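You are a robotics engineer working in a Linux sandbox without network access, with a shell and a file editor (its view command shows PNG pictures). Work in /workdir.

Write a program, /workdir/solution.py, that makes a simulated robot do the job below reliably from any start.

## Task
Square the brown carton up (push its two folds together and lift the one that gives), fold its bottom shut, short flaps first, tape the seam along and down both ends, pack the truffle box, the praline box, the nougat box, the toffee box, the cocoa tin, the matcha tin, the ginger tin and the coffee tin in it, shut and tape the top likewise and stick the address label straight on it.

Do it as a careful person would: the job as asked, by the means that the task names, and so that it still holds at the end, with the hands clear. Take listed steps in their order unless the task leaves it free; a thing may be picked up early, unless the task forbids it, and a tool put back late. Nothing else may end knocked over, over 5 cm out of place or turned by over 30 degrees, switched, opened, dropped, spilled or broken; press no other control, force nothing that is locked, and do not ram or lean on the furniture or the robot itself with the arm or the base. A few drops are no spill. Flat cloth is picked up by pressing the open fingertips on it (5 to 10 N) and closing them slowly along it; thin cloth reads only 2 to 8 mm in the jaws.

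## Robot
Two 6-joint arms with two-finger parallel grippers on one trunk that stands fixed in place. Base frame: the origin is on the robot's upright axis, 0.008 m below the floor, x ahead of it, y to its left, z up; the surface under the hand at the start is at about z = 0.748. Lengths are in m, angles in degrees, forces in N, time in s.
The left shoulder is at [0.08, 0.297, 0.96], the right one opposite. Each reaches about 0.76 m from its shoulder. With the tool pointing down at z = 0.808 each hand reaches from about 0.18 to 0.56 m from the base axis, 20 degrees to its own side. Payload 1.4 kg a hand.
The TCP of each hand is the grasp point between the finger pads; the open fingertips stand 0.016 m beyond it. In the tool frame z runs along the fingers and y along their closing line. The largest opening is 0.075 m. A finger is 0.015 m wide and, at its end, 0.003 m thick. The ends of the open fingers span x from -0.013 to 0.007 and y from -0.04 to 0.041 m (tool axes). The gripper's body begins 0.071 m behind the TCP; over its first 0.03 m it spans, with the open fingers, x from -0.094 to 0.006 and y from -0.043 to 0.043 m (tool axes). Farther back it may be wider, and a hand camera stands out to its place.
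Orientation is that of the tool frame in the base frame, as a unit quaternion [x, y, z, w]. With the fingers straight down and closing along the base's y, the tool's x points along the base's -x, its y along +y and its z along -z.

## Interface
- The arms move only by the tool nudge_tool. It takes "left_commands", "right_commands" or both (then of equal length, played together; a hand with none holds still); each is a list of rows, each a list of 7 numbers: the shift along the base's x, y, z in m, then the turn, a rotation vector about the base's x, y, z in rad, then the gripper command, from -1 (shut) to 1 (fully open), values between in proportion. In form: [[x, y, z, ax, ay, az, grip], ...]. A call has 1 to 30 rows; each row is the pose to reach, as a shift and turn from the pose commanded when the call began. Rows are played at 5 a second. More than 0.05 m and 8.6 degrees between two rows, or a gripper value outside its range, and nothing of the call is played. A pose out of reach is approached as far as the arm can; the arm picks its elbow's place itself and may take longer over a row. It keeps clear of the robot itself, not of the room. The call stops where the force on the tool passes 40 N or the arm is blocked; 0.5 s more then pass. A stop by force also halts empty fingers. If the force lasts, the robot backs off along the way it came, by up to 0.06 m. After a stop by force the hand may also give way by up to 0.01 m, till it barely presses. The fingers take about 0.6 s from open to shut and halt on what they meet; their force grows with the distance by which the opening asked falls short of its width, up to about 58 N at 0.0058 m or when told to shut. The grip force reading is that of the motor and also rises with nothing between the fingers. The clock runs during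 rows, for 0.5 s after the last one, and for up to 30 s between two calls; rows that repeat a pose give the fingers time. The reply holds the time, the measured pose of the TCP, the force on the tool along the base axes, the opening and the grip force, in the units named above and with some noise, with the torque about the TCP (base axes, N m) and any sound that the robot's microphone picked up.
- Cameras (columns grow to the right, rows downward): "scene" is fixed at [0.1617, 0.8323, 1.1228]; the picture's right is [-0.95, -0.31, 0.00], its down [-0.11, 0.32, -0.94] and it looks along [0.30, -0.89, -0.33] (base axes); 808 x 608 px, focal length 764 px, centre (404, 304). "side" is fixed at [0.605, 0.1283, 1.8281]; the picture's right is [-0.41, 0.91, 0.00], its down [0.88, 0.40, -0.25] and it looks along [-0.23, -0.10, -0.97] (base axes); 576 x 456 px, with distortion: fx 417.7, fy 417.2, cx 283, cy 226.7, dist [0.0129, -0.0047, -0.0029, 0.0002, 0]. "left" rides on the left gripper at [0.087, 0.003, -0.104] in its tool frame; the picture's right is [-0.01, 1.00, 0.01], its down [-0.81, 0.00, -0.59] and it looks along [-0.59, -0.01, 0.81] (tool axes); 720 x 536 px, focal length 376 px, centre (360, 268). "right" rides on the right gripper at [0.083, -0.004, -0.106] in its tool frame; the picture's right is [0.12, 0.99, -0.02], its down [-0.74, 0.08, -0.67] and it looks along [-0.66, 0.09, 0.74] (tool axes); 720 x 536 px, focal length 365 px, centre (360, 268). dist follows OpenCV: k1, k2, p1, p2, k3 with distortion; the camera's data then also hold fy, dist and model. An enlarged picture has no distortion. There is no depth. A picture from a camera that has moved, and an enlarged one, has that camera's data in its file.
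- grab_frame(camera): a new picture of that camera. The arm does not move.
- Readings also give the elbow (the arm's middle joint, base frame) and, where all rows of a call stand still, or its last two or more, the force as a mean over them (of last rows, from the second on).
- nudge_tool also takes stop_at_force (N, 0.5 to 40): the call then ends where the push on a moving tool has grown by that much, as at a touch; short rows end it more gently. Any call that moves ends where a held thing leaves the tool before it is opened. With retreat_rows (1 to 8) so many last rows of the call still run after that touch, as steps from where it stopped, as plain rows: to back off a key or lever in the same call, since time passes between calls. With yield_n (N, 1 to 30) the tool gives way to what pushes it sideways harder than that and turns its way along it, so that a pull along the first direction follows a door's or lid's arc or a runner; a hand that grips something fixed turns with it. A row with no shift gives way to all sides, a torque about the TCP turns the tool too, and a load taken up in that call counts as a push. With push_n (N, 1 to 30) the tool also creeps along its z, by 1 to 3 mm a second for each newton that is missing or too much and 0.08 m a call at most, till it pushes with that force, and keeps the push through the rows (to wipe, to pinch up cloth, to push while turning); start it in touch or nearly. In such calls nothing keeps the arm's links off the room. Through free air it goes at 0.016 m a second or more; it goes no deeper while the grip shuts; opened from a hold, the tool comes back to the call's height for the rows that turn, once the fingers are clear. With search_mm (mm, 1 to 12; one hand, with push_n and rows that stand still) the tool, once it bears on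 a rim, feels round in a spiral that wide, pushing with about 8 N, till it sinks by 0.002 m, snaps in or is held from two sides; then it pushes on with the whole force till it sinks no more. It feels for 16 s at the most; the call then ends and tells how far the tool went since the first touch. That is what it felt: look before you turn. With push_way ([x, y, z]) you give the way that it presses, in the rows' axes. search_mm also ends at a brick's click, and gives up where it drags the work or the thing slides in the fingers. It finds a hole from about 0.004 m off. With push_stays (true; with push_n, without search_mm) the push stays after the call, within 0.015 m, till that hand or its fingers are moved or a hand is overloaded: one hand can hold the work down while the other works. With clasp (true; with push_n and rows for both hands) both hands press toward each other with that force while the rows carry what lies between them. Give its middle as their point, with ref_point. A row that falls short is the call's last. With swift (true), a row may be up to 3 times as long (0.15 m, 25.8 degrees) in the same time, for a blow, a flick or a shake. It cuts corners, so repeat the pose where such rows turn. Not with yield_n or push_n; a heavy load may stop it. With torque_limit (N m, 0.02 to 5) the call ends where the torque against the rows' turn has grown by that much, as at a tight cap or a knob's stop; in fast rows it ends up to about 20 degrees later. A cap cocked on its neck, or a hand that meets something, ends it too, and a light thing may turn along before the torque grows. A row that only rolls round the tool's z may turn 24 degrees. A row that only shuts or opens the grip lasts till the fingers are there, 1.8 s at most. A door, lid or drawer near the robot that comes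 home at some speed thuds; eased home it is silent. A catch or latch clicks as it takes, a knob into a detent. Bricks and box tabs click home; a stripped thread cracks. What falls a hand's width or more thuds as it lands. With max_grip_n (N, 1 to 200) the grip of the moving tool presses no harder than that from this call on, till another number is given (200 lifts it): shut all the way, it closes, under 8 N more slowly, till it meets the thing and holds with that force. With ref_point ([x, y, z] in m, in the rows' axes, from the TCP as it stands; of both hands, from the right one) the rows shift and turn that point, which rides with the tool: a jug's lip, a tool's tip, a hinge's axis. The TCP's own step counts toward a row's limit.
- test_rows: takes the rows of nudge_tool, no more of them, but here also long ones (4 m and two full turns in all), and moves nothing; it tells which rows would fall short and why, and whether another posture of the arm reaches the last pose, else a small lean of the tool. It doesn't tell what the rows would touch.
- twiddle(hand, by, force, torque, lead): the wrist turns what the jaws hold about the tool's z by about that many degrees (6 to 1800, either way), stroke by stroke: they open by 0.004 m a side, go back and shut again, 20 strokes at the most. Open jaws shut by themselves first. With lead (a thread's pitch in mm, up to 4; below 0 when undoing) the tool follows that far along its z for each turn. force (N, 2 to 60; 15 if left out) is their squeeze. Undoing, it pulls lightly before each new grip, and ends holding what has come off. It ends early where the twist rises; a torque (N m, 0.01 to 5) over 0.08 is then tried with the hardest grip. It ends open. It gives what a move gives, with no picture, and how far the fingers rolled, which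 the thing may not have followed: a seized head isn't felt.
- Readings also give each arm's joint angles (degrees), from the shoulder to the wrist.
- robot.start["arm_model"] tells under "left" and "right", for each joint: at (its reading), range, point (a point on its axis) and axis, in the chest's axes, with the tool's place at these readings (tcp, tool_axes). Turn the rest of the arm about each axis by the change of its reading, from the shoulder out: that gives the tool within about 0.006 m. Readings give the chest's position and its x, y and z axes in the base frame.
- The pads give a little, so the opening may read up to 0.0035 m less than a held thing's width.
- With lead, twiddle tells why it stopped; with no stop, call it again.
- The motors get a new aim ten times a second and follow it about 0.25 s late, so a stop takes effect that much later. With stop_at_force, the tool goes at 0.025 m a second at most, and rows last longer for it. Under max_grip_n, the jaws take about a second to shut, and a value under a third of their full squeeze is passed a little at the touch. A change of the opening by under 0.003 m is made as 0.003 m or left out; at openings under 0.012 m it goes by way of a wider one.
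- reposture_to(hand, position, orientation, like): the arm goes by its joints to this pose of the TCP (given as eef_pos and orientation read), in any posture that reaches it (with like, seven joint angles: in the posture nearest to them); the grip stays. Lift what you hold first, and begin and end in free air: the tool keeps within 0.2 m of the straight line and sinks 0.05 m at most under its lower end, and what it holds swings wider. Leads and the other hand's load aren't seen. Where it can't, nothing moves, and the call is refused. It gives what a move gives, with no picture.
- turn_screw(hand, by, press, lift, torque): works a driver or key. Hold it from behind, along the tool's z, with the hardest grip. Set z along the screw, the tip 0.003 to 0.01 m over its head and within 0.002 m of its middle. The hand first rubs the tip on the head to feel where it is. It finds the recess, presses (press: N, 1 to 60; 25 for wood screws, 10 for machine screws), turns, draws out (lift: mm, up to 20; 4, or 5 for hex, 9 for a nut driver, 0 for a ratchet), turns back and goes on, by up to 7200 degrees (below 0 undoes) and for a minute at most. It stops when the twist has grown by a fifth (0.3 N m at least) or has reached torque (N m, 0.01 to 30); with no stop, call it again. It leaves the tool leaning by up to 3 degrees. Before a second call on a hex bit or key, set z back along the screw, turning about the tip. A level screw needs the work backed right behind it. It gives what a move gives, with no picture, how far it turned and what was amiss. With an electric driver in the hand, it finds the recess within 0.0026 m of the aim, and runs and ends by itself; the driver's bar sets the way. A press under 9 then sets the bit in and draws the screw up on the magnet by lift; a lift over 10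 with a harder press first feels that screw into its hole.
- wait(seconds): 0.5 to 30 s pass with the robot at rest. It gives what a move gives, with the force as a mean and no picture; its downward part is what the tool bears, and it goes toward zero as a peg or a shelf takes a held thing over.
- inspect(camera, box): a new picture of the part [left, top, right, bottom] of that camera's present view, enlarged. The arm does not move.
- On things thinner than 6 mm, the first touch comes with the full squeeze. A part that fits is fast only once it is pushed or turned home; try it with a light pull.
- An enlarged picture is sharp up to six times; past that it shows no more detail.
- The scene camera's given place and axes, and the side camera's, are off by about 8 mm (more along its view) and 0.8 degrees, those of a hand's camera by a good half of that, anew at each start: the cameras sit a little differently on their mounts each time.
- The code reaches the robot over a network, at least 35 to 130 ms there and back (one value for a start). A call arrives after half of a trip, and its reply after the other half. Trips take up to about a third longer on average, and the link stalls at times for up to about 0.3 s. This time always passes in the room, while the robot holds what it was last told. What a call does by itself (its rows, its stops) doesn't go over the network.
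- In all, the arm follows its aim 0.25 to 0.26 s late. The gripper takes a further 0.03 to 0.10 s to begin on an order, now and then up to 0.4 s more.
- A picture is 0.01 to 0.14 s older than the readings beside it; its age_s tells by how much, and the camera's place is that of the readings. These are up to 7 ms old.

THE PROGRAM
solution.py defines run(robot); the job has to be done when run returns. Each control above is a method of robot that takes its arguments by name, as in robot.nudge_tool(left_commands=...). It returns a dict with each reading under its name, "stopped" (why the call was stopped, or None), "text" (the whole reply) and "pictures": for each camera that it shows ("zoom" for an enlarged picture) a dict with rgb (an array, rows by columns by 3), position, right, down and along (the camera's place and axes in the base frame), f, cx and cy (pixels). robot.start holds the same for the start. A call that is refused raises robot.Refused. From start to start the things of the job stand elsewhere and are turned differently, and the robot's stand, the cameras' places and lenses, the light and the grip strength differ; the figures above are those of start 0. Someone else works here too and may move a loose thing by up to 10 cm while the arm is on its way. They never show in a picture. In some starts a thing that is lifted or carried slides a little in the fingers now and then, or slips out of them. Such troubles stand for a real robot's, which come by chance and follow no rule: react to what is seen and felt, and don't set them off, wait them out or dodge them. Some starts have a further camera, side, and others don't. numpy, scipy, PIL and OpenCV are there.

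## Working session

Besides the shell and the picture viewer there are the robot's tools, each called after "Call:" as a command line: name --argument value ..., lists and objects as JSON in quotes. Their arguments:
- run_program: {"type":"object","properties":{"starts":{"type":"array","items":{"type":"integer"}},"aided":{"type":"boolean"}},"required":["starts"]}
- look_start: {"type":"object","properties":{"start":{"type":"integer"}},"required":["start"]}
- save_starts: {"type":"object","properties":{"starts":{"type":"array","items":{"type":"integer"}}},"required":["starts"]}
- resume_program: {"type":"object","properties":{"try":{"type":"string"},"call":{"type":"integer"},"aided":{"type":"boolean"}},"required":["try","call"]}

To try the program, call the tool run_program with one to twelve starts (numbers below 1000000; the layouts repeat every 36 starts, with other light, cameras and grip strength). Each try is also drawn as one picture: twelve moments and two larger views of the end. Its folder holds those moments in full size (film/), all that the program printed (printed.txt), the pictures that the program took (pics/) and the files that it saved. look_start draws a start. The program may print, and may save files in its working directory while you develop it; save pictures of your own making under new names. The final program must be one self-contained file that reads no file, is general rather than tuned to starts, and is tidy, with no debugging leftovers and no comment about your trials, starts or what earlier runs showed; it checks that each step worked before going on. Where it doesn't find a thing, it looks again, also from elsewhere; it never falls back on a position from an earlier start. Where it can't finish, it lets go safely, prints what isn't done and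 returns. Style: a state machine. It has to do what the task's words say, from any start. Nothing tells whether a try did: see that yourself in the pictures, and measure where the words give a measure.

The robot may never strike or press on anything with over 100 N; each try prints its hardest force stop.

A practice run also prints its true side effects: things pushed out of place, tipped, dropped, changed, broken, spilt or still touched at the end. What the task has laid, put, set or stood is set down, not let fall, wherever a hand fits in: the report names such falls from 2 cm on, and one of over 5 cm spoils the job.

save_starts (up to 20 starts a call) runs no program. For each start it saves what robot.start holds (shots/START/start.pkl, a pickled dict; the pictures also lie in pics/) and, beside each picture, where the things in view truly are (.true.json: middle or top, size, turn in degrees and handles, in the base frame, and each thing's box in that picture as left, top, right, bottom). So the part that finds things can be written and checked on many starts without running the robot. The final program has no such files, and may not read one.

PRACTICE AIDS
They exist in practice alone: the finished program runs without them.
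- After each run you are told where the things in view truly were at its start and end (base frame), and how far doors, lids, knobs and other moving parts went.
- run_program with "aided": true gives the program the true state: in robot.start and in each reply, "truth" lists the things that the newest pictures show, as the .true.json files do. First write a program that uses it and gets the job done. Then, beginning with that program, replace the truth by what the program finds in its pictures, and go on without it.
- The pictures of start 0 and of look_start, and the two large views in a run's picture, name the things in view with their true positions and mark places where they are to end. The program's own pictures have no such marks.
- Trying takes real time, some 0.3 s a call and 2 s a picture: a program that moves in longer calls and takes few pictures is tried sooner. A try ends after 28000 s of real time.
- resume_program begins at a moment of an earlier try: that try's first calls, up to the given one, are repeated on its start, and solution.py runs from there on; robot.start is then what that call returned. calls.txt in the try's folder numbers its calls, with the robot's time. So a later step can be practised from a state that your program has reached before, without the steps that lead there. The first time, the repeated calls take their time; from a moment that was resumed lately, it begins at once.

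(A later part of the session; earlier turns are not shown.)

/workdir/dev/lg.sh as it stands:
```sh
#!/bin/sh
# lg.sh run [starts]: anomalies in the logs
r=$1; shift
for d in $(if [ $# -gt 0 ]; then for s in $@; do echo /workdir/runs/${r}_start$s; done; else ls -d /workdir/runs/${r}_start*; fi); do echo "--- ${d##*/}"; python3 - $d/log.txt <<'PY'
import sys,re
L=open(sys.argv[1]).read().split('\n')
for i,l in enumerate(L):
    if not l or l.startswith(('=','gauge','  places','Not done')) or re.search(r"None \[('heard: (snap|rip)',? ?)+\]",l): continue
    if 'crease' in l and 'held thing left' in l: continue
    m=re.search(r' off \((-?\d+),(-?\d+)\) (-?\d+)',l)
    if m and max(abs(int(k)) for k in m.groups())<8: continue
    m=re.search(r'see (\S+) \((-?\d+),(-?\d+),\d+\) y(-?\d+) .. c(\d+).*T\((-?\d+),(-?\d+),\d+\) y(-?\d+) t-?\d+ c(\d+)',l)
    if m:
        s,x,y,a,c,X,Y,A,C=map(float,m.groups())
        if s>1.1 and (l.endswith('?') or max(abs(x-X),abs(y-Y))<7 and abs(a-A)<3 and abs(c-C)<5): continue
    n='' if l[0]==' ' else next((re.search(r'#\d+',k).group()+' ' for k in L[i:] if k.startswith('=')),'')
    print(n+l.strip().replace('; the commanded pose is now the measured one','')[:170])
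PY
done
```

Call:
run_program --starts '[26,27,28,29,30,31,32,33,34,35]'

```text
start 26: the program ran to its end; ended at 1522 s after 823 calls; force stops 0; side effects: none; picture: runs/116_start26/film.png
truly, at the start (base frame, m): brown carton middle [0.368, 0.076, 0.751], turned -84.0 degrees; truffle box middle [0.613, 0.291, 0.767], turned -138.0 degrees; brown carton inside top [0.323, 0.071, 0.832], turned -84.0 degrees; praline box middle [0.349, 0.437, 0.767], turned -14.0 degrees; nougat box middle [0.427, 0.247, 0.767], turned 138.0 degrees; toffee box middle [0.426, 0.348, 0.767], turned -135.0 degrees; cocoa tin middle [0.57, 0.423, 0.767], turned -94.0 degrees; matcha tin middle [0.566, 0.063, 0.767], turned -149.0 degrees; ginger tin middle [0.238, 0.243, 0.767], turned 96.0 degrees; coffee tin middle [0.339, 0.364, 0.767], turned 118.0 degrees; address label middle [0.442, -0.429, 0.824], turned -87.0 degrees; label feeder middle [0.475, -0.427, 0.786], turned -87.0 degrees; red tape gun middle [0.436, -0.284, 0.778], turned 30.0 degrees; brown carton right bottom flap middle [0.3, -0.127, 0.753], turned to -0.0 degrees (shut 90.0, open 0.0); brown carton right wall middle [0.387, -0.119, 0.753], turned to 2.0 degrees (shut 90.0, open 0.0); brown carton left bottom flap middle [0.277, 0.102, 0.757], turned to 0.0 degrees (shut 90.0, open 0.0)
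truly, at the end (base frame, m): brown carton middle [0.344, 0.088, 0.801], turned 61.0 degrees; truffle box middle [0.355, 0.058, 0.773], turned 60.0 degrees; brown carton inside top [0.415, 0.048, 0.757], turned 61.0 degrees; praline box middle [0.478, 0.046, 0.773], turned -28.0 degrees; nougat box middle [0.38, 0.101, 0.773], turned 150.0 degrees; toffee box middle [0.45, -0.002, 0.774], turned 58.0 degrees; cocoa tin middle [0.405, 0.028, 0.773], turned 147.0 degrees; matcha tin middle [0.609, 0.071, 0.767], turned -148.0 degrees; ginger tin middle [0.452, 0.03, 0.809], turned -103.0 degrees; coffee tin middle [0.431, 0.073, 0.773], turned 177.0 degrees; address label middle [0.442, -0.429, 0.824], turned -87.0 degrees; brown carton front top flap middle [0.343, 0.089, 0.893], turned to -0.8 degrees (shut 90.0, open 0.0); brown carton left top flap middle [0.359, -0.051, 0.889], turned to -0.3 degrees (shut 90.0, open 0.0); brown carton right top flap middle [0.474, 0.153, 0.889], turned to 0.4 degrees (shut 90.0, open 0.0); brown carton back top flap middle [0.489, 0.014, 0.893], turned to 1.4 degrees (shut 90.0, open 0.0); brown carton left wall middle [0.359, -0.051, 0.801], turned to 87.6 degrees (shut 90.0, open 0.0)
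truly, parts that move: brown carton right bottom flap turns from 90 (shut) to 0 (open) degrees: -0 at the start, -0.6 to 166.1 on the way, 89.9 at the end; brown carton right wall turns from 90 (shut) to 0 (open) degrees: 2 at the start, 2 to 135 on the way, 87.6 at the end; brown carton left bottom flap turns from 90 (shut) to 0 (open) degrees: 0 at the start, 0 to 156.8 on the way, 89.9 at the end; brown carton back bottom flap turns from 90 (shut) to 0 (open) degrees: 0 at the start, -15.8 to 90.4 on the way, 90 at the end; brown carton back wall turns from 90 (shut) to 0 (open) degrees: 178 at the start, 45 to 178 on the way, 92.4 at the end; brown carton back top flap turns from 90 (shut) to 0 (open) degrees: 0 at the start, 0 to 1.4 on the way, 1.4 at the end; brown carton front bottom flap turns from 90 (shut) to 0 (open) degrees: 0 at the start, 0 to 90.4 on the way, 90.1 at the end; brown carton left wall turns from 90 (shut) to 0 (open) degrees: 2 at the start, 2 to 128.2 on the way, 87.6 at the end
done 3 {('pack', 3, 7): 4} 823

start 27: the program ran to its end; ended at 1765 s after 1050 calls; force stops 0; side effects: none; picture: runs/116_start27/film.png
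truly, at the start (base frame, m): brown carton middle [0.438, 0.101, 0.746], turned -84.0 degrees; truffle box middle [0.389, 0.475, 0.762], turned -126.0 degrees; brown carton inside top [0.394, 0.097, 0.827], turned -84.0 degrees; praline box middle [0.511, 0.475, 0.762], turned -4.0 degrees; nougat box middle [0.366, 0.341, 0.762], turned -140.0 degrees; toffee box middle [0.627, 0.365, 0.762], turned 12.0 degrees; cocoa tin middle [0.577, 0.423, 0.762], turned 15.0 degrees; matcha tin middle [0.515, 0.276, 0.762], turned 48.0 degrees; ginger tin middle [0.611, 0.287, 0.762], turned 78.0 degrees; coffee tin middle [0.642, 0.114, 0.762], turned 85.0 degrees; address label middle [0.514, -0.4, 0.819], turned -85.0 degrees; label feeder middle [0.547, -0.398, 0.781], turned -85.0 degrees; red tape gun middle [0.501, -0.265, 0.773], turned 23.0 degrees; brown carton left bottom flap middle [0.347, 0.127, 0.752], turned to 0.0 degrees (shut 90.0, open 0.0); brown carton right bottom flap middle [0.371, -0.102, 0.748], turned to -0.0 degrees (shut 90.0, open 0.0); brown carton front bottom flap middle [0.347, 0.092, 0.746], turned to 0.0 degrees (shut 90.0, open 0.0)
truly, at the end (base frame, m): brown carton middle [0.487, -0.031, 0.796], turned -43.0 degrees; truffle box middle [0.376, -0.116, 0.768], turned -43.0 degrees; brown carton inside top [0.431, -0.091, 0.752], turned -43.0 degrees; praline box middle [0.412, -0.15, 0.768], turned -133.0 degrees; nougat box middle [0.45, -0.034, 0.768], turned -41.0 degrees; toffee box middle [0.487, -0.069, 0.768], turned -43.0 degrees; cocoa tin middle [0.411, -0.077, 0.768], turned 151.0 degrees; matcha tin middle [0.45, -0.108, 0.768], turned 1.0 degrees; ginger tin middle [0.407, -0.128, 0.804], turned 91.0 degrees;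 coffee tin middle [0.459, -0.065, 0.804], turned -40.0 degrees; address label middle [0.404, -0.127, 0.849], turned 47.0 degrees; label feeder middle [0.547, -0.398, 0.781], turned -85.0 degrees; brown carton back wall middle [0.38, -0.155, 0.796], turned to 92.4 degrees (shut 90.0, open 0.0); red tape gun middle [0.499, -0.279, 0.773], turned 15.0 degrees; brown carton back top flap middle [0.408, -0.126, 0.847], turned to 90.4 degrees (shut 90.0, open 0.0); brown carton right top flap middle [0.489, -0.147, 0.838], turned to 96.7 degrees (shut 90.0, open 0.0)
truly, parts that move: brown carton left bottom flap turns from 90 (shut) to 0 (open) degrees: 0 at the start, -0.5 to 162.3 on the way, 89.7 at the end; brown carton right bottom flap turns from 90 (shut) to 0 (open) degrees: -0 at the start, -0.1 to 157.4 on the way, 89.8 at the end; brown carton front bottom flap turns from 90 (shut) to 0 (open) degrees: 0 at the start, 0 to 90.4 on the way, 90 at the end; brown carton back bottom flap turns from 90 (shut) to 0 (open) degrees: 0 at the start, -15.7 to 90.3 on the way, 90 at the end; brown carton back wall turns from 90 (shut) to 0 (open) degrees: 178 at the start, 76.8 to 178 on the way, 92.4 at the end; brown carton right wall turns from 90 (shut) to 0 (open) degrees: 2 at the start, 2 to 127.3 on the way, 87.6 at the end; brown carton left wall turns from 90 (shut) to 0 (open) degrees: 2 at the start, 2 to 135 on the way, 87.6 at the end; brown carton left top flap turns from 90 (shut) to 0 (open) degrees: 0 at the start, -1 to 164.3 on the way, 95.6 at the end
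done 7 {('stand', 0, 0): 3, ('gather', 3, 0): 2} 1050

start 28: the program ran to its end; ended at 1583 s after 966 calls; force stops 1, the hardest at 52 N; side effects: none; picture: runs/116_start28/film.png
truly, at the start (base frame, m): brown carton middle [0.381, 0.019, 0.751], turned -68.0 degrees; truffle box middle [0.379, 0.187, 0.767], turned -93.0 degrees; brown carton inside top [0.339, 0.002, 0.832], turned -68.0 degrees; praline box middle [0.692, 0.33, 0.767], turned -11.0 degrees; nougat box middle [0.425, 0.339, 0.767], turned 37.0 degrees; toffee box middle [0.572, 0.175, 0.767], turned 150.0 degrees; cocoa tin middle [0.326, 0.375, 0.767], turned 83.0 degrees; matcha tin middle [0.297, 0.467, 0.767], turned 72.0 degrees; ginger tin middle [0.524, 0.466, 0.767], turned -157.0 degrees; coffee tin middle [0.479, 0.259, 0.767], turned 141.0 degrees; address label middle [0.492, -0.46, 0.824], turned -85.0 degrees; brown carton left bottom flap middle [0.287, 0.018, 0.757], turned to 0.0 degrees (shut 90.0, open 0.0); brown carton front bottom flap middle [0.296, -0.016, 0.751], turned to 0.0 degrees (shut 90.0, open 0.0); brown carton left wall middle [0.367, 0.051, 0.757], turned to 2.0 degrees (shut 90.0, open 0.0); brown carton back bottom flap middle [0.357, -0.164, 0.76], turned to 0.0 degrees (shut 90.0, open 0.0); brown carton back wall middle [0.442, -0.129, 0.76], turned to 178.0 degrees (shut 90.0, open 0.0)
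truly, at the end (base frame, m): brown carton middle [0.426, -0.189, 0.801], turned 137.0 degrees; truffle box middle [0.498, -0.07, 0.773], turned 50.0 degrees; brown carton inside top [0.481, -0.129, 0.757], turned 137.0 degrees; praline box middle [0.423, -0.153, 0.773], turned 138.0 degrees; nougat box middle [0.535, -0.103, 0.773], turned -40.0 degrees; toffee box middle [0.46, -0.186, 0.773], turned 48.0 degrees; cocoa tin middle [0.46, -0.112, 0.773], turned -136.0 degrees; matcha tin middle [0.498, -0.143, 0.773], turned -10.0 degrees; ginger tin middle [0.454, -0.165, 0.809], turned -160.0 degrees; coffee tin middle [0.505, -0.099, 0.809], turned -22.0 degrees; address label middle [0.446, -0.157, 0.854], turned 47.0 degrees; label feeder middle [0.525, -0.457, 0.786], turned -85.0 degrees; brown carton front top flap middle [0.454, -0.159, 0.852], turned to 90.3 degrees (shut 90.0, open 0.0); red tape gun middle [0.534, -0.307, 0.778], turned -2.0 degrees; brown carton left top flap middle [0.534, -0.179, 0.844], turned to 95.5 degrees (shut 90.0, open 0.0); brown carton front bottom flap middle [0.454, -0.159, 0.751], turned to 90.0 degrees (shut 90.0, open 0.0)
truly, parts that move: brown carton left bottom flap turns from 90 (shut) to 0 (open) degrees: 0 at the start, -0.2 to 157.6 on the way, 89.7 at the end; brown carton front bottom flap turns from 90 (shut) to 0 (open) degrees: 0 at the start, 0 to 90.3 on the way, 90 at the end; brown carton left wall turns from 90 (shut) to 0 (open) degrees: 2 at the start, 2 to 129.4 on the way, 87.6 at the end; brown carton back bottom flap turns from 90 (shut) to 0 (open) degrees: 0 at the start, -13.6 to 90.4 on the way, 90 at the end; brown carton back wall turns from 90 (shut) to 0 (open) degrees: 178 at the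 start, 85.8 to 178 on the way, 92.4 at the end; brown carton right bottom flap turns from 90 (shut) to 0 (open) degrees: -0 at the start, -0 to 162.4 on the way, 89.9 at the end; brown carton right wall turns from 90 (shut) to 0 (open) degrees: 2 at the start, 2 to 135 on the way, 87.6 at the end; brown carton left top flap turns from 90 (shut) to 0 (open) degrees: 0 at the start, -1 to 163.1 on the way, 95.5 at the end
done 7 {('square', 0, 0): 1} 966

start 29: the program ran to its end; ended at 1962 s after 1138 calls; force stops 0; side effects: none; picture: runs/116_start29/film.png
truly, at the start (base frame, m): brown carton middle [0.481, 0.122, 0.735], turned -85.0 degrees; truffle box middle [0.572, 0.372, 0.752], turned -8.0 degrees; brown carton inside top [0.436, 0.118, 0.817], turned -85.0 degrees; praline box middle [0.702, 0.487, 0.752], turned -157.0 degrees; nougat box middle [0.53, 0.457, 0.752], turned -74.0 degrees; toffee box middle [0.708, 0.259, 0.752], turned -58.0 degrees; cocoa tin middle [0.468, 0.55, 0.752], turned -94.0 degrees; matcha tin middle [0.689, 0.134, 0.752], turned -71.0 degrees; ginger tin middle [0.78, 0.372, 0.752], turned -69.0 degrees; coffee tin middle [0.785, 0.259, 0.752], turned 143.0 degrees; address label middle [0.509, -0.443, 0.809], turned -78.0 degrees; brown carton back bottom flap middle [0.405, -0.046, 0.745], turned to 0.0 degrees (shut 90.0, open 0.0); brown carton right bottom flap middle [0.412, -0.08, 0.738], turned to -0.0 degrees (shut 90.0, open 0.0); brown carton front bottom flap middle [0.39, 0.114, 0.735], turned to 0.0 degrees (shut 90.0, open 0.0); brown carton left bottom flap middle [0.39, 0.149, 0.742], turned to 0.0 degrees (shut 90.0, open 0.0); brown carton back wall middle [0.496,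 -0.037, 0.745], turned to 178.0 degrees (shut 90.0, open 0.0)
truly, at the end (base frame, m): brown carton middle [0.552, 0.017, 0.786], turned -48.0 degrees; truffle box middle [0.469, -0.096, 0.757], turned -138.0 degrees; brown carton inside top [0.492, -0.038, 0.741], turned -48.0 degrees; praline box middle [0.518, 0.017, 0.757], turned -47.0 degrees; nougat box middle [0.552, -0.02, 0.758], turned -137.0 degrees; toffee box middle [0.436, -0.059, 0.758], turned 42.0 degrees; cocoa tin middle [0.471, -0.071, 0.794], turned -98.0 degrees; matcha tin middle [0.48, -0.021, 0.758], turned 53.0 degrees; ginger tin middle [0.526, -0.011, 0.794], turned 156.0 degrees; coffee tin middle [0.513, -0.056, 0.758], turned 126.0 degrees; address label middle [0.457, -0.068, 0.839], turned 44.0 degrees; label feeder middle [0.541, -0.436, 0.771], turned -78.0 degrees; red tape gun middle [0.528, -0.247, 0.763], turned 7.0 degrees; brown carton back wall middle [0.436, -0.098, 0.786], turned to 92.4 degrees (shut 90.0, open 0.0); brown carton back top flap middle [0.466, -0.07, 0.837], turned to 90.2 degrees (shut 90.0, open 0.0); brown carton right top flap middle [0.544, -0.098, 0.832], turned to 91.2 degrees (shut 90.0, open 0.0)
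truly, parts that move: brown carton back bottom flap turns from 90 (shut) to 0 (open) degrees: 0 at the start, -15.8 to 90.3 on the way, 90 at the end; brown carton right bottom flap turns from 90 (shut) to 0 (open) degrees: -0 at the start, -0.1 to 155 on the way, 89.8 at the end; brown carton front bottom flap turns from 90 (shut) to 0 (open) degrees: 0 at the start, -1.5 to 90.3 on the way, 90 at the end; brown carton left bottom flap turns from 90 (shut) to 0 (open) degrees: 0 at the start, 0 to 155.3 on the way, 89.7 at the end; brown carton back wall turns from 90 (shut) to 0 (open) degrees: 178 at the start, 47.6 to 178 on the way, 92.4 at the end; brown carton right wall turns from 90 (shut) to 0 (open) degrees: 2 at the start, 2 to 135 on the way, 87.6 at the end; brown carton left wall turns from 90 (shut) to 0 (open) degrees: 2 at the start, 2 to 132.4 on the way, 87.6 at the end; brown carton left top flap turns from 90 (shut) to 0 (open) degrees: 0 at the start, -0.2 to 161.6 on the way, 92.1 at the end
done 7 {('tape', 2, 0): 1, ('gather', 3, 0): 1, ('pack', 3, 5): 1} 1138

start 30: the program ran to its end; ended at 1606 s after 976 calls; force stops 0; side effects: none; picture: runs/116_start30/film.png
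truly, at the start (base frame, m): brown carton middle [0.39, 0.069, 0.738], turned -101.0 degrees; truffle box middle [0.362, 0.352, 0.754], turned -36.0 degrees; brown carton inside top [0.346, 0.077, 0.82], turned -101.0 degrees; praline box middle [0.487, 0.391, 0.754], turned 33.0 degrees; nougat box middle [0.599, 0.165, 0.754], turned 120.0 degrees; toffee box middle [0.597, 0.056, 0.754], turned -127.0 degrees; cocoa tin middle [0.658, 0.309, 0.755], turned -170.0 degrees; matcha tin middle [0.532, 0.216, 0.755], turned -5.0 degrees; ginger tin middle [0.396, 0.432, 0.755], turned -103.0 degrees; coffee tin middle [0.552, -0.086, 0.755], turned 165.0 degrees; address label middle [0.349, -0.485, 0.812], turned -95.0 degrees; label feeder middle [0.382, -0.487, 0.774], turned -95.0 degrees; red tape gun middle [0.398, -0.341, 0.765], turned 13.0 degrees; brown carton left bottom flap middle [0.311, 0.12, 0.745], turned to 0.0 degrees (shut 90.0, open 0.0); brown carton left wall middle [0.397, 0.103, 0.745], turned to 2.0 degrees (shut 90.0, open 0.0); brown carton front bottom flap middle [0.301, 0.087, 0.738], turned to 0.0 degrees (shut 90.0, open 0.0)
truly, at the end (base frame, m): brown carton middle [0.388, -0.127, 0.789], turned 103.0 degrees; truffle box middle [0.516, -0.067, 0.76], turned 14.0 degrees; brown carton inside top [0.468, -0.109, 0.744], turned 103.0 degrees; praline box middle [0.527, -0.115, 0.76], turned -76.0 degrees; nougat box middle [0.417, -0.141, 0.76], turned 13.0 degrees; toffee box middle [0.406, -0.093, 0.761], turned -77.0 degrees; cocoa tin middle [0.473, -0.128, 0.761], turned 113.0 degrees; ginger tin middle [0.458, -0.081, 0.761], turned 0.0 degrees; coffee tin middle [0.427, -0.12, 0.797], turned 150.0 degrees; address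 label middle [0.424, -0.117, 0.842], turned 12.0 degrees; label feeder middle [0.382, -0.487, 0.774], turned -95.0 degrees; red tape gun middle [0.396, -0.34, 0.765], turned 13.0 degrees; brown carton left top flap middle [0.483, -0.18, 0.832], turned to 95.3 degrees (shut 90.0, open 0.0); brown carton left wall middle [0.493, -0.219, 0.789], turned to 87.6 degrees (shut 90.0, open 0.0); brown carton front top flap middle [0.428, -0.118, 0.839], turned to 90.3 degrees (shut 90.0, open 0.0); brown carton left bottom flap middle [0.483, -0.18, 0.742], turned to 89.7 degrees (shut 90.0, open 0.0)
truly, parts that move: brown carton left bottom flap turns from 90 (shut) to 0 (open) degrees: 0 at the start, -0.6 to 160.2 on the way, 89.7 at the end; brown carton left wall turns from 90 (shut) to 0 (open) degrees: 2 at the start, 2 to 135 on the way, 87.6 at the end; brown carton front bottom flap turns from 90 (shut) to 0 (open) degrees: 0 at the start, 0 to 90.4 on the way, 90 at the end; brown carton back wall turns from 90 (shut) to 0 (open) degrees: 178 at the start, 45 to 178 on the way, 92.4 at the end; brown carton back bottom flap turns from 90 (shut) to 0 (open) degrees: 0 at the start, -11.8 to 90.3 on the way, 90 at the end; brown carton right wall turns from 90 (shut) to 0 (open) degrees: 2 at the start, 2 to 135 on the way, 87.6 at the end; brown carton right bottom flap turns from 90 (shut) to 0 (open) degrees: -0 at the start, -0.1 to 157.2 on the way, 89.8 at the end; brown carton right top flap turns from 90 (shut) to 0 (open) degrees: -0 at the start, -0 to 172 on the way, 92.6 at the end
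done 7 {} 976

start 31: the program ran to its end; ended at 599 s after 335 calls; force stops 0; side effects: none; picture: runs/116_start31/film.png
truly, at the start (base frame, m): brown carton middle [0.409, -0.014, 0.75], turned -75.0 degrees; truffle box middle [0.419, 0.433, 0.767], turned 177.0 degrees; brown carton inside top [0.366, -0.026, 0.832], turned -75.0 degrees; praline box middle [0.45, 0.174, 0.767], turned -85.0 degrees; nougat box middle [0.738, 0.262, 0.767], turned 127.0 degrees; toffee box middle [0.344, 0.223, 0.767], turned -122.0 degrees; cocoa tin middle [0.47, 0.318, 0.767], turned 56.0 degrees; matcha tin middle [0.704, 0.101, 0.767], turned -100.0 degrees; ginger tin middle [0.632, 0.275, 0.767], turned 116.0 degrees; coffee tin middle [0.524, 0.245, 0.767], turned -28.0 degrees; address label middle [0.426, -0.521, 0.824], turned -96.0 degrees; brown carton front bottom flap middle [0.321, -0.038, 0.75], turned to 0.0 degrees (shut 90.0, open 0.0); brown carton left bottom flap middle [0.315, -0.003, 0.757], turned to 0.0 degrees (shut 90.0, open 0.0); brown carton back bottom flap middle [0.362, -0.192, 0.76], turned to 0.0 degrees (shut 90.0, open 0.0); brown carton left wall middle [0.4, 0.02, 0.757], turned to 2.0 degrees (shut 90.0, open 0.0); brown carton right bottom flap middle [0.375, -0.225, 0.753], turned to -0.0 degrees (shut 90.0, open 0.0)
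truly, at the end (base frame, m): brown carton middle [0.409, -0.014, 0.75], turned -75.0 degrees; truffle box middle [0.419, 0.433, 0.767], turned 177.0 degrees; brown carton inside top [0.366, -0.026, 0.832], turned -75.0 degrees; praline box middle [0.45, 0.174, 0.767], turned -85.0 degrees; nougat box middle [0.738, 0.262, 0.767], turned 127.0 degrees; toffee box middle [0.344, 0.223, 0.767], turned -122.0 degrees; cocoa tin middle [0.47, 0.318, 0.767], turned 56.0 degrees; matcha tin middle [0.704, 0.101, 0.767], turned -100.0 degrees; ginger tin middle [0.632, 0.275, 0.767], turned 116.0 degrees; coffee tin middle [0.524, 0.245, 0.767], turned -28.0 degrees; address label middle [0.426, -0.521, 0.824], turned -96.0 degrees; brown carton left wall middle [0.4, 0.02, 0.757], turned to 2.0 degrees (shut 90.0, open 0.0); brown carton left bottom flap middle [0.315, -0.003, 0.757], turned to 0.0 degrees (shut 90.0, open 0.0); brown carton left top flap middle [0.484, 0.042, 0.757], turned to 0.0 degrees (shut 90.0, open 0.0); red tape gun middle [0.415, -0.373, 0.778], turned 13.0 degrees; label feeder middle [0.459, -0.525, 0.786], turned -96.0 degrees
truly, parts that move: brown carton front bottom flap turns from 90 (shut) to 0 (open) degrees: 0 at the start, 0 to 0 on the way, 0 at the end; brown carton left bottom flap turns from 90 (shut) to 0 (open) degrees: 0 at the start, 0 to 0 on the way, 0 at the end; brown carton back bottom flap turns from 90 (shut) to 0 (open) degrees: 0 at the start, 0 to 0 on the way, 0 at the end; brown carton left wall turns from 90 (shut) to 0 (open) degrees: 2 at the start, 2 to 2 on the way, 2 at the end; brown carton right bottom flap turns from 90 (shut) to 0 (open) degrees: -0 at the start, -0 to -0 on the way, -0 at the end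; brown carton back wall turns from 90 (shut) to 0 (open) degrees: 178 at the start, 178 to 178 on the way, 178 at the end; brown carton right top flap turns from 90 (shut) to 0 (open) degrees: -0 at the start, -0 to -0 on the way, -0 at the end; brown carton left top flap turns from 90 (shut) to 0 (open) degrees: 0 at the start, 0 to 0 on the way, 0 at the end
done 0 {('survey', 0, 0): 4} 335

start 32: the program ran to its end; ended at 1520 s after 912 calls; force stops 0; side effects: none; picture: runs/116_start32/film.png
truly, at the start (base frame, m): brown carton middle [0.37, 0.072, 0.749], turned -99.0 degrees; truffle box middle [0.584, 0.193, 0.765], turned 109.0 degrees; brown carton inside top [0.326, 0.079, 0.831], turned -99.0 degrees; praline box middle [0.435, 0.389, 0.765], turned -170.0 degrees; nougat box middle [0.245, 0.447, 0.765], turned 14.0 degrees; toffee box middle [0.347, 0.428, 0.765], turned 40.0 degrees; cocoa tin middle [0.523, -0.079, 0.766], turned 65.0 degrees; matcha tin middle [0.55, 0.396, 0.766], turned 85.0 degrees; ginger tin middle [0.299, 0.348, 0.766], turned 175.0 degrees; coffee tin middle [0.321, 0.24, 0.766], turned -114.0 degrees; address label middle [0.352, -0.456, 0.822], turned -95.0 degrees; label feeder middle [0.385, -0.459, 0.785], turned -95.0 degrees; red tape gun middle [0.374, -0.306, 0.776], turned 17.0 degrees; brown carton left bottom flap middle [0.289, 0.121, 0.756], turned to 0.0 degrees (shut 90.0, open 0.0); brown carton right wall middle [0.339, -0.12, 0.752], turned to 2.0 degrees (shut 90.0, open 0.0); brown carton left wall middle [0.375, 0.107, 0.756], turned to 2.0 degrees (shut 90.0, open 0.0)
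truly, at the end (base frame, m): brown carton middle [0.404, -0.074, 0.8], turned -76.0 degrees; truffle box middle [0.384, -0.105, 0.771], turned 15.0 degrees; brown carton inside top [0.325, -0.094, 0.755], turned -76.0 degrees; praline box middle [0.264, -0.086, 0.771], turned -75.0 degrees; nougat box middle [0.282, -0.132, 0.771], turned 15.0 degrees; toffee box middle [0.371, -0.057, 0.771], turned 105.0 degrees; cocoa tin middle [0.364, -0.088, 0.807], turned -27.0 degrees; matcha tin middle [0.285, -0.112, 0.807], turned -91.0 degrees; ginger tin middle [0.316, -0.072, 0.772], turned -81.0 degrees; coffee tin middle [0.338, -0.117, 0.771], turned 122.0 degrees; address label middle [0.286, -0.106, 0.852], turned 14.0 degrees; label feeder middle [0.385, -0.459, 0.785], turned -95.0 degrees; red tape gun middle [0.372, -0.308, 0.776], turned 17.0 degrees; brown carton right wall middle [0.354, -0.21, 0.8], turned to 87.6 degrees (shut 90.0, open 0.0); brown carton back top flap middle [0.286, -0.11, 0.85], turned to 90.3 degrees (shut 90.0, open 0.0); brown carton back wall middle [0.247, -0.12, 0.8], turned to 92.4 degrees (shut 90.0, open 0.0)
truly, parts that move: brown carton left bottom flap turns from 90 (shut) to 0 (open) degrees: 0 at the start, -0.1 to 154.6 on the way, 89.7 at the end; brown carton right wall turns from 90 (shut) to 0 (open) degrees: 2 at the start, 2 to 135 on the way, 87.6 at the end; brown carton left wall turns from 90 (shut) to 0 (open) degrees: 2 at the start, 2 to 135 on the way, 87.6 at the end; brown carton back wall turns from 90 (shut) to 0 (open) degrees: 178 at the start, 45 to 178 on the way, 92.4 at the end; brown carton back bottom flap turns from 90 (shut) to 0 (open) degrees: 0 at the start, -11.9 to 90.3 on the way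, 90 at the end; brown carton right bottom flap turns from 90 (shut) to 0 (open) degrees: -0 at the start, -0.3 to 159.5 on the way, 89.7 at the end; brown carton back top flap turns from 90 (shut) to 0 (open) degrees: 0 at the start, -2.4 to 90.4 on the way, 90.3 at the end; brown carton front bottom flap turns from 90 (shut) to 0 (open) degrees: 0 at the start, 0 to 90.3 on the way, 90 at the end
done 7 {} 912

start 33: the program ran to its end; ended at 1078 s after 621 calls; force stops 0; side effects: none; picture: runs/116_start33/film.png
truly, at the start (base frame, m): brown carton middle [0.29, 0.116, 0.743], turned -86.0 degrees; truffle box middle [0.475, 0.221, 0.76], turned -66.0 degrees; brown carton inside top [0.246, 0.113, 0.825], turned -86.0 degrees; praline box middle [0.356, 0.323, 0.76], turned -7.0 degrees; nougat box middle [0.219, 0.418, 0.76], turned 72.0 degrees; toffee box middle [0.417, 0.427, 0.76], turned -120.0 degrees; cocoa tin middle [0.247, 0.345, 0.76], turned -44.0 degrees; matcha tin middle [0.544, 0.325, 0.76], turned 111.0 degrees; ginger tin middle [0.483, 0.076, 0.76], turned 41.0 degrees; coffee tin middle [0.593, 0.208, 0.76], turned -74.0 degrees; address label middle [0.29, -0.502, 0.817], turned -62.0 degrees; brown carton back wall middle [0.301, -0.043, 0.753], turned to 178.0 degrees (shut 90.0, open 0.0); brown carton back bottom flap middle [0.21, -0.05, 0.753], turned to 0.0 degrees (shut 90.0, open 0.0); brown carton back top flap middle [0.392, -0.037, 0.753], turned to 0.0 degrees (shut 90.0, open 0.0); brown carton front bottom flap middle [0.199, 0.11, 0.743], turned to 0.0 degrees (shut 90.0, open 0.0); brown carton left wall middle [0.288, 0.151, 0.75], turned to 2.0 degrees (shut 90.0, open 0.0)
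truly, at the end (base frame, m): brown carton middle [0.495, 0.009, 0.794], turned -120.0 degrees; truffle box middle [0.485, 0.042, 0.766], turned 61.0 degrees; brown carton inside top [0.424, 0.049, 0.749], turned -120.0 degrees; nougat box middle [0.219, 0.418, 0.76], turned 72.0 degrees; toffee box middle [0.459, -0.005, 0.766], turned 60.0 degrees; cocoa tin middle [0.247, 0.345, 0.76], turned -44.0 degrees; matcha tin middle [0.544, 0.325, 0.76], turned 111.0 degrees; ginger tin middle [0.428, 0.53, 0.76], turned 71.0 degrees; coffee tin middle [0.501, 0.395, 0.76], turned -59.0 degrees; address label middle [0.29, -0.502, 0.817], turned -62.0 degrees; brown carton right top flap middle [0.365, -0.055, 0.882], turned to 0.2 degrees (shut 90.0, open 0.0); brown carton right wall middle [0.365, -0.055, 0.794], turned to 87.6 degrees (shut 90.0, open 0.0); brown carton front top flap middle [0.496, 0.008, 0.885], turned to -0.6 degrees (shut 90.0, open 0.0); brown carton back top flap middle [0.35, 0.084, 0.885], turned to -0.7 degrees (shut 90.0, open 0.0); brown carton back wall middle [0.35, 0.084, 0.794], turned to 92.4 degrees (shut 90.0, open 0.0); brown carton front bottom flap middle [0.46, 0.029, 0.744], turned to 90.2 degrees (shut 90.0, open 0.0)
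truly, parts that move: brown carton back wall turns from 90 (shut) to 0 (open) degrees: 178 at the start, 45 to 178 on the way, 92.4 at the end; brown carton back bottom flap turns from 90 (shut) to 0 (open) degrees: 0 at the start, -16.1 to 90.3 on the way, 90.1 at the end; brown carton back top flap turns from 90 (shut) to 0 (open) degrees: 0 at the start, -4.1 to 0.6 on the way, -0.7 at the end; brown carton front bottom flap turns from 90 (shut) to 0 (open) degrees: 0 at the start, -1 to 90.3 on the way, 90.2 at the end; brown carton left wall turns from 90 (shut) to 0 (open) degrees: 2 at the start, 2 to 135 on the way, 87.6 at the end; brown carton front top flap turns from 90 (shut) to 0 (open) degrees: 0 at the start, -0.6 to 1.1 on the way, -0.6 at the end; brown carton left top flap turns from 90 (shut) to 0 (open) degrees: 0 at the start, -0.5 to 3.4 on the way, -0.5 at the end; brown carton left bottom flap turns from 90 (shut) to 0 (open) degrees: 0 at the start, -0.4 to 150 on the way, 89.9 at the end
done 3 {('pack', 3, 1): 1, ('pack', 3, 3): 4} 621

start 34: the program ran to its end; ended at 1607 s after 956 calls; force stops 0; side effects: none; picture: runs/116_start34/film.png
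truly, at the start (base frame, m): brown carton middle [0.366, 0.129, 0.738], turned -79.0 degrees; truffle box middle [0.6, 0.187, 0.755], turned 103.0 degrees; brown carton inside top [0.322, 0.12, 0.82], turned -79.0 degrees; praline box middle [0.594, 0.009, 0.755], turned 1.0 degrees; nougat box middle [0.522, 0.569, 0.755], turned 151.0 degrees; toffee box middle [0.616, 0.306, 0.755], turned -65.0 degrees; cocoa tin middle [0.472, 0.304, 0.755], turned 21.0 degrees; matcha tin middle [0.356, 0.379, 0.755], turned -92.0 degrees; ginger tin middle [0.587, 0.373, 0.755], turned 33.0 degrees; coffee tin middle [0.349, 0.308, 0.755], turned -180.0 degrees; address label middle [0.486, -0.43, 0.812], turned -57.0 degrees; brown carton back bottom flap middle [0.308, -0.046, 0.748], turned to 0.0 degrees (shut 90.0, open 0.0); brown carton front bottom flap middle [0.276, 0.111, 0.738], turned to 0.0 degrees (shut 90.0, open 0.0); brown carton back wall middle [0.398, -0.028, 0.748], turned to 178.0 degrees (shut 90.0, open 0.0); brown carton left bottom flap middle [0.273, 0.146, 0.745], turned to 0.0 degrees (shut 90.0, open 0.0); brown carton left wall middle [0.359, 0.163, 0.745], turned to 2.0 degrees (shut 90.0, open 0.0)
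truly, at the end (base frame, m): brown carton middle [0.582, -0.017, 0.789], turned -46.0 degrees; truffle box middle [0.467, -0.097, 0.761], turned -135.0 degrees; brown carton inside top [0.524, -0.074, 0.745], turned -46.0 degrees; praline box middle [0.584, -0.054, 0.761], turned -46.0 degrees; nougat box middle [0.549, -0.019, 0.761], turned -136.0 degrees; toffee box middle [0.502, -0.133, 0.76], turned -135.0 degrees; cocoa tin middle [0.556, -0.052, 0.797], turned -47.0 degrees; matcha tin middle [0.508, -0.06, 0.761], turned 41.0 degrees; ginger tin middle [0.503, -0.114, 0.797], turned 36.0 degrees; coffee tin middle [0.544, -0.093, 0.761], turned 133.0 degrees; address label middle [0.494, -0.111, 0.842], turned 44.0 degrees; label feeder middle [0.513, -0.412, 0.774], turned -57.0 degrees; red tape gun middle [0.395, -0.229, 0.766], turned 12.0 degrees; brown carton back wall middle [0.469, -0.136, 0.789], turned to 92.4 degrees (shut 90.0, open 0.0); brown carton back top flap middle [0.498, -0.107, 0.84], turned to 90.2 degrees (shut 90.0, open 0.0); brown carton right top flap middle [0.578, -0.132, 0.835], turned to 90.9 degrees (shut 90.0, open 0.0)
truly, parts that move: brown carton back bottom flap turns from 90 (shut) to 0 (open) degrees: 0 at the start, -13.2 to 90.3 on the way, 90 at the end; brown carton front bottom flap turns from 90 (shut) to 0 (open) degrees: 0 at the start, 0 to 90.3 on the way, 90 at the end; brown carton back wall turns from 90 (shut) to 0 (open) degrees: 178 at the start, 86.1 to 178 on the way, 92.4 at the end; brown carton left bottom flap turns from 90 (shut) to 0 (open) degrees: 0 at the start, -0.4 to 157.4 on the way, 89.7 at the end; brown carton left wall turns from 90 (shut) to 0 (open) degrees: 2 at the start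, 2 to 135 on the way, 87.6 at the end; brown carton back top flap turns from 90 (shut) to 0 (open) degrees: 0 at the start, -9.3 to 90.3 on the way, 90.2 at the end; brown carton left top flap turns from 90 (shut) to 0 (open) degrees: 0 at the start, -1.1 to 165.2 on the way, 93.1 at the end; brown carton front top flap turns from 90 (shut) to 0 (open) degrees: 0 at the start, 0 to 90.4 on the way, 90.3 at the end
done 7 {} 956

start 35: the program ran to its end; ended at 1822 s after 1131 calls; force stops 0; side effects: none; picture: runs/116_start35/film.png
truly, at the start (base frame, m): brown carton middle [0.493, 0.072, 0.746], turned -88.0 degrees; truffle box middle [0.439, 0.458, 0.762], turned -116.0 degrees; brown carton inside top [0.449, 0.07, 0.828], turned -88.0 degrees; praline box middle [0.724, 0.125, 0.762], turned -57.0 degrees; nougat box middle [0.55, 0.353, 0.762], turned -70.0 degrees; toffee box middle [0.396, 0.24, 0.762], turned 36.0 degrees; cocoa tin middle [0.357, 0.401, 0.763], turned -117.0 degrees; matcha tin middle [0.747, 0.272, 0.763], turned -55.0 degrees; ginger tin middle [0.563, 0.437, 0.763], turned -90.0 degrees; coffee tin middle [0.663, 0.452, 0.763], turned 84.0 degrees; address label middle [0.485, -0.421, 0.819], turned -94.0 degrees; brown carton back bottom flap middle [0.407, -0.091, 0.755], turned to 0.0 degrees (shut 90.0, open 0.0); brown carton front bottom flap middle [0.402, 0.069, 0.746], turned to 0.0 degrees (shut 90.0, open 0.0); brown carton right bottom flap middle [0.412, -0.126, 0.749], turned to -0.0 degrees (shut 90.0, open 0.0); brown carton left bottom flap middle [0.405, 0.104, 0.753], turned to 0.0 degrees (shut 90.0, open 0.0); brown carton back wall middle [0.498, -0.088, 0.755], turned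 to 178.0 degrees (shut 90.0, open 0.0)
truly, at the end (base frame, m): brown carton middle [0.515, -0.043, 0.797], turned -47.0 degrees; truffle box middle [0.397, -0.12, 0.768], turned -47.0 degrees; praline box middle [0.514, -0.079, 0.768], turned 135.0 degrees; nougat box middle [0.431, -0.156, 0.768], turned -137.0 degrees; toffee box middle [0.479, -0.042, 0.768], turned 134.0 degrees; cocoa tin middle [0.437, -0.083, 0.769], turned 17.0 degrees; matcha tin middle [0.43, -0.133, 0.804], turned -56.0 degrees; ginger tin middle [0.474, -0.117, 0.768], turned -144.0 degrees; coffee tin middle [0.486, -0.072, 0.804], turned -18.0 degrees; address label middle [0.427, -0.135, 0.849], turned 44.0 degrees; label feeder middle [0.518, -0.424, 0.782], turned -94.0 degrees; brown carton back wall middle [0.397, -0.157, 0.797], turned to 91.0 degrees (shut 90.0, open 0.0); brown carton back top flap middle [0.427, -0.129, 0.847], turned to 90.4 degrees (shut 90.0, open 0.0); red tape gun middle [0.519, -0.28, 0.773], turned 11.0 degrees; brown carton right top flap middle [0.508, -0.156, 0.841], turned to 93.9 degrees (shut 90.0, open 0.0); brown carton right wall middle [0.536, -0.185, 0.797], turned to 89.0 degrees (shut 90.0, open 0.0)
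truly, parts that move: brown carton back bottom flap turns from 90 (shut) to 0 (open) degrees: 0 at the start, -15.4 to 90.4 on the way, 90 at the end; brown carton front bottom flap turns from 90 (shut) to 0 (open) degrees: 0 at the start, -0.6 to 90.4 on the way, 90 at the end; brown carton right bottom flap turns from 90 (shut) to 0 (open) degrees: -0 at the start, -0.6 to 160.8 on the way, 89.7 at the end; brown carton left bottom flap turns from 90 (shut) to 0 (open) degrees: 0 at the start, -0.1 to 155.3 on the way, 89.7 at the end; brown carton back wall turns from 90 (shut) to 0 (open) degrees: 178 at the start, 86.7 to 178 on the way, 91 at the end; brown carton right wall turns from 90 (shut) to 0 (open) degrees: 2 at the start, 2 to 134.7 on the way, 89 at the end; brown carton left wall turns from 90 (shut) to 0 (open) degrees: 2 at the start, 2 to 131.6 on the way, 89 at the end; brown carton left top flap turns from 90 (shut) to 0 (open) degrees: 0 at the start, -0.5 to 165.2 on the way, 96 at the end
done 7 {('prepare', 0, 0): 1, ('pack', 3, 2): 1, ('pack', 3, 5): 1} 1131
```

```bash
cd /workdir; ls runs | tail -22 | tr '\n' ' '; dev/lg.sh 116 | grep -v "bare 0\|slip (\| see " | cut -c1-150 | uniq -f1 | uniq | awk '!/not found/ || !s[$0]++' | head -80
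```

```text
110_start46 111_start46 112_start46 113_start46 114_start18 114_start19 114_start20 114_start21 114_start22 114_start23 114_start24 114_start25 116_start26 116_start27 116_start28 116_start29 116_start30 116_start31 116_start32 116_start33 116_start34 116_start35 --- 116_start26
!! 65 lift.back_off stopped in row 6 (left hand): the held thing left the tool ['stopped in row 6 (left hand): the held thing left the tool; the comma
!! 139 see_carton.travel None ['heard: thud']
not found matcha tin
#684 pack: the matcha tin is not to be found
#730 pack: the matcha tin is not to be found
#777 pack: the matcha tin is not to be found
#823 pack: the matcha tin is not to be found
--- 116_start27
#112 stand: the hand cannot get at the coffee tin
!! 176 carry_toward.unpinch out of reach ["right hand out of reach, approached as far as the arm can: row 1 (row 1: the arm can't tak"]
!! 388 lift.back_off stopped in row 6 (left hand): the held thing left the tool ['stopped in row 6 (left hand): the held thing left the tool; the comm
#388 gather: the cocoa tin slipped from the jaws
#406 MOVED cocoa tin by (-18,-4,-1)
#428 gather: the ginger tin was not where it had been
!! 499 slide.back_off None ['stopped in row 3 (right hand): the held thing left the tool; the commanded pose is now the']
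!! 1029 slide.back_off None ['stopped in row 6 (right hand): the held thing left the tool; the commanded pose is now the']
The carton is packed, taped and labelled.
--- 116_start28
!! 100 square.open_up stopped in row 5 (left hand): the force on the tool passed its limit at 52 N (the readings are from after the stop) ['stopped in
#106 square: the folds did not give
#404 MOVED coffee tin by (1,12,-1)
The carton is packed, taped and labelled.
--- 116_start29
!! 284 lift.back_off stopped in row 6 (right hand): the held thing left the tool ['stopped in row 6 (right hand): the held thing left the tool; the co
#284 tape: the tape gun slipped from the jaws
#409 gather: the left hand does not reach [0.697 0.489 0.761]
#732 pack: the coffee tin was not where it had been
!! 1118 slide.back_off None ['stopped in row 5 (left hand): the held thing left the tool; the commanded pose is now the ']
The carton is packed, taped and labelled.
--- 116_start30
#393 MOVED truffle box by (-25,-55,-0)
!! 439 pinch.nip None ['stopped in row 6 (right hand): the held thing left the tool; the commanded pose is now the']
!! 913 slide.back_off None ['stopped in row 4 (right hand): the held thing left the tool; the commanded pose is now the']
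The carton is packed, taped and labelled.
--- 116_start31
#68 survey: the matcha tin is not to be found
#156 survey: the matcha tin is not to be found
#245 survey: the matcha tin is not to be found
#335 survey: the matcha tin is not to be found
--- 116_start32
!! 139 pinch.nip None ['stopped in row 6 (left hand): the held thing left the tool; the commanded pose is now the ']
!! 852 slide.back_off None ['stopped in row 6 (right hand): the held thing left the tool; the commanded pose is now the']
The carton is packed, taped and labelled.
--- 116_start33
#497 pack: the praline box is not in the jaws
#514 MOVED praline box by (-44,-49,0)
#573 pack: the hand cannot get at the nougat box
--- 116_start34
!! 162 pinch.nip None ['stopped in row 6 (right hand): the held thing left the tool; the commanded pose is now the']
The carton is packed, taped and labelled.
--- 116_start35
#52 prepare: the toffee box was not where it had been
!! 559 pinch.nip None ['stopped in row 6 (right hand): the held thing left the tool; the commanded pose is now the']
!! 638 enter.travel stopped in row 7 (left hand): the held thing left the tool ['stopped in row 7 (left hand): the held thing left the tool; the comma
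#638 pack: an arm was stopped on its way: stopped in row 7 (left hand): the held thing left the tool
#656 MOVED praline box by (66,-102,0)
!! 741 lift.back_off stopped in row 6 (left hand): the held thing left the tool ['stopped in row 6 (left hand): the held thing left the tool; the comm
#741 pack: the ginger tin slipped from the jaws
#759 MOVED ginger tin by (-8,8,-0)
!! 1109 slide.back_off None ['stopped in row 5 (right hand): the held thing left the tool; the commanded pose is now the']
The carton is packed, taped and labelled.
```

Call:
save_starts --starts '[26,27,28,29,30,31,32,33,34,35]'

```text
shots/26: start.pkl, pics/000_scene.true.json, pics/000_right.true.json, pics/000_left.true.json, pics/000_side.true.json
shots/27: start.pkl, pics/000_scene.true.json, pics/000_right.true.json, pics/000_left.true.json, pics/000_side.true.json
shots/28: start.pkl, pics/000_scene.true.json, pics/000_right.true.json, pics/000_left.true.json, pics/000_side.true.json
shots/29: start.pkl, pics/000_scene.true.json, pics/000_right.true.json, pics/000_left.true.json, pics/000_side.true.json
shots/30: start.pkl, pics/000_scene.true.json, pics/000_right.true.json, pics/000_left.true.json, pics/000_side.true.json
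shots/31: start.pkl, pics/000_scene.true.json, pics/000_right.true.json, pics/000_left.true.json, pics/000_side.true.json
shots/32: start.pkl, pics/000_scene.true.json, pics/000_right.true.json, pics/000_left.true.json, pics/000_side.true.json
shots/33: start.pkl, pics/000_scene.true.json, pics/000_right.true.json, pics/000_left.true.json, pics/000_side.true.json
shots/34: start.pkl, pics/000_scene.true.json, pics/000_right.true.json, pics/000_left.true.json, pics/000_side.true.json
shots/35: start.pkl, pics/000_scene.true.json, pics/000_right.true.json, pics/000_left.true.json, pics/000_side.true.json
```

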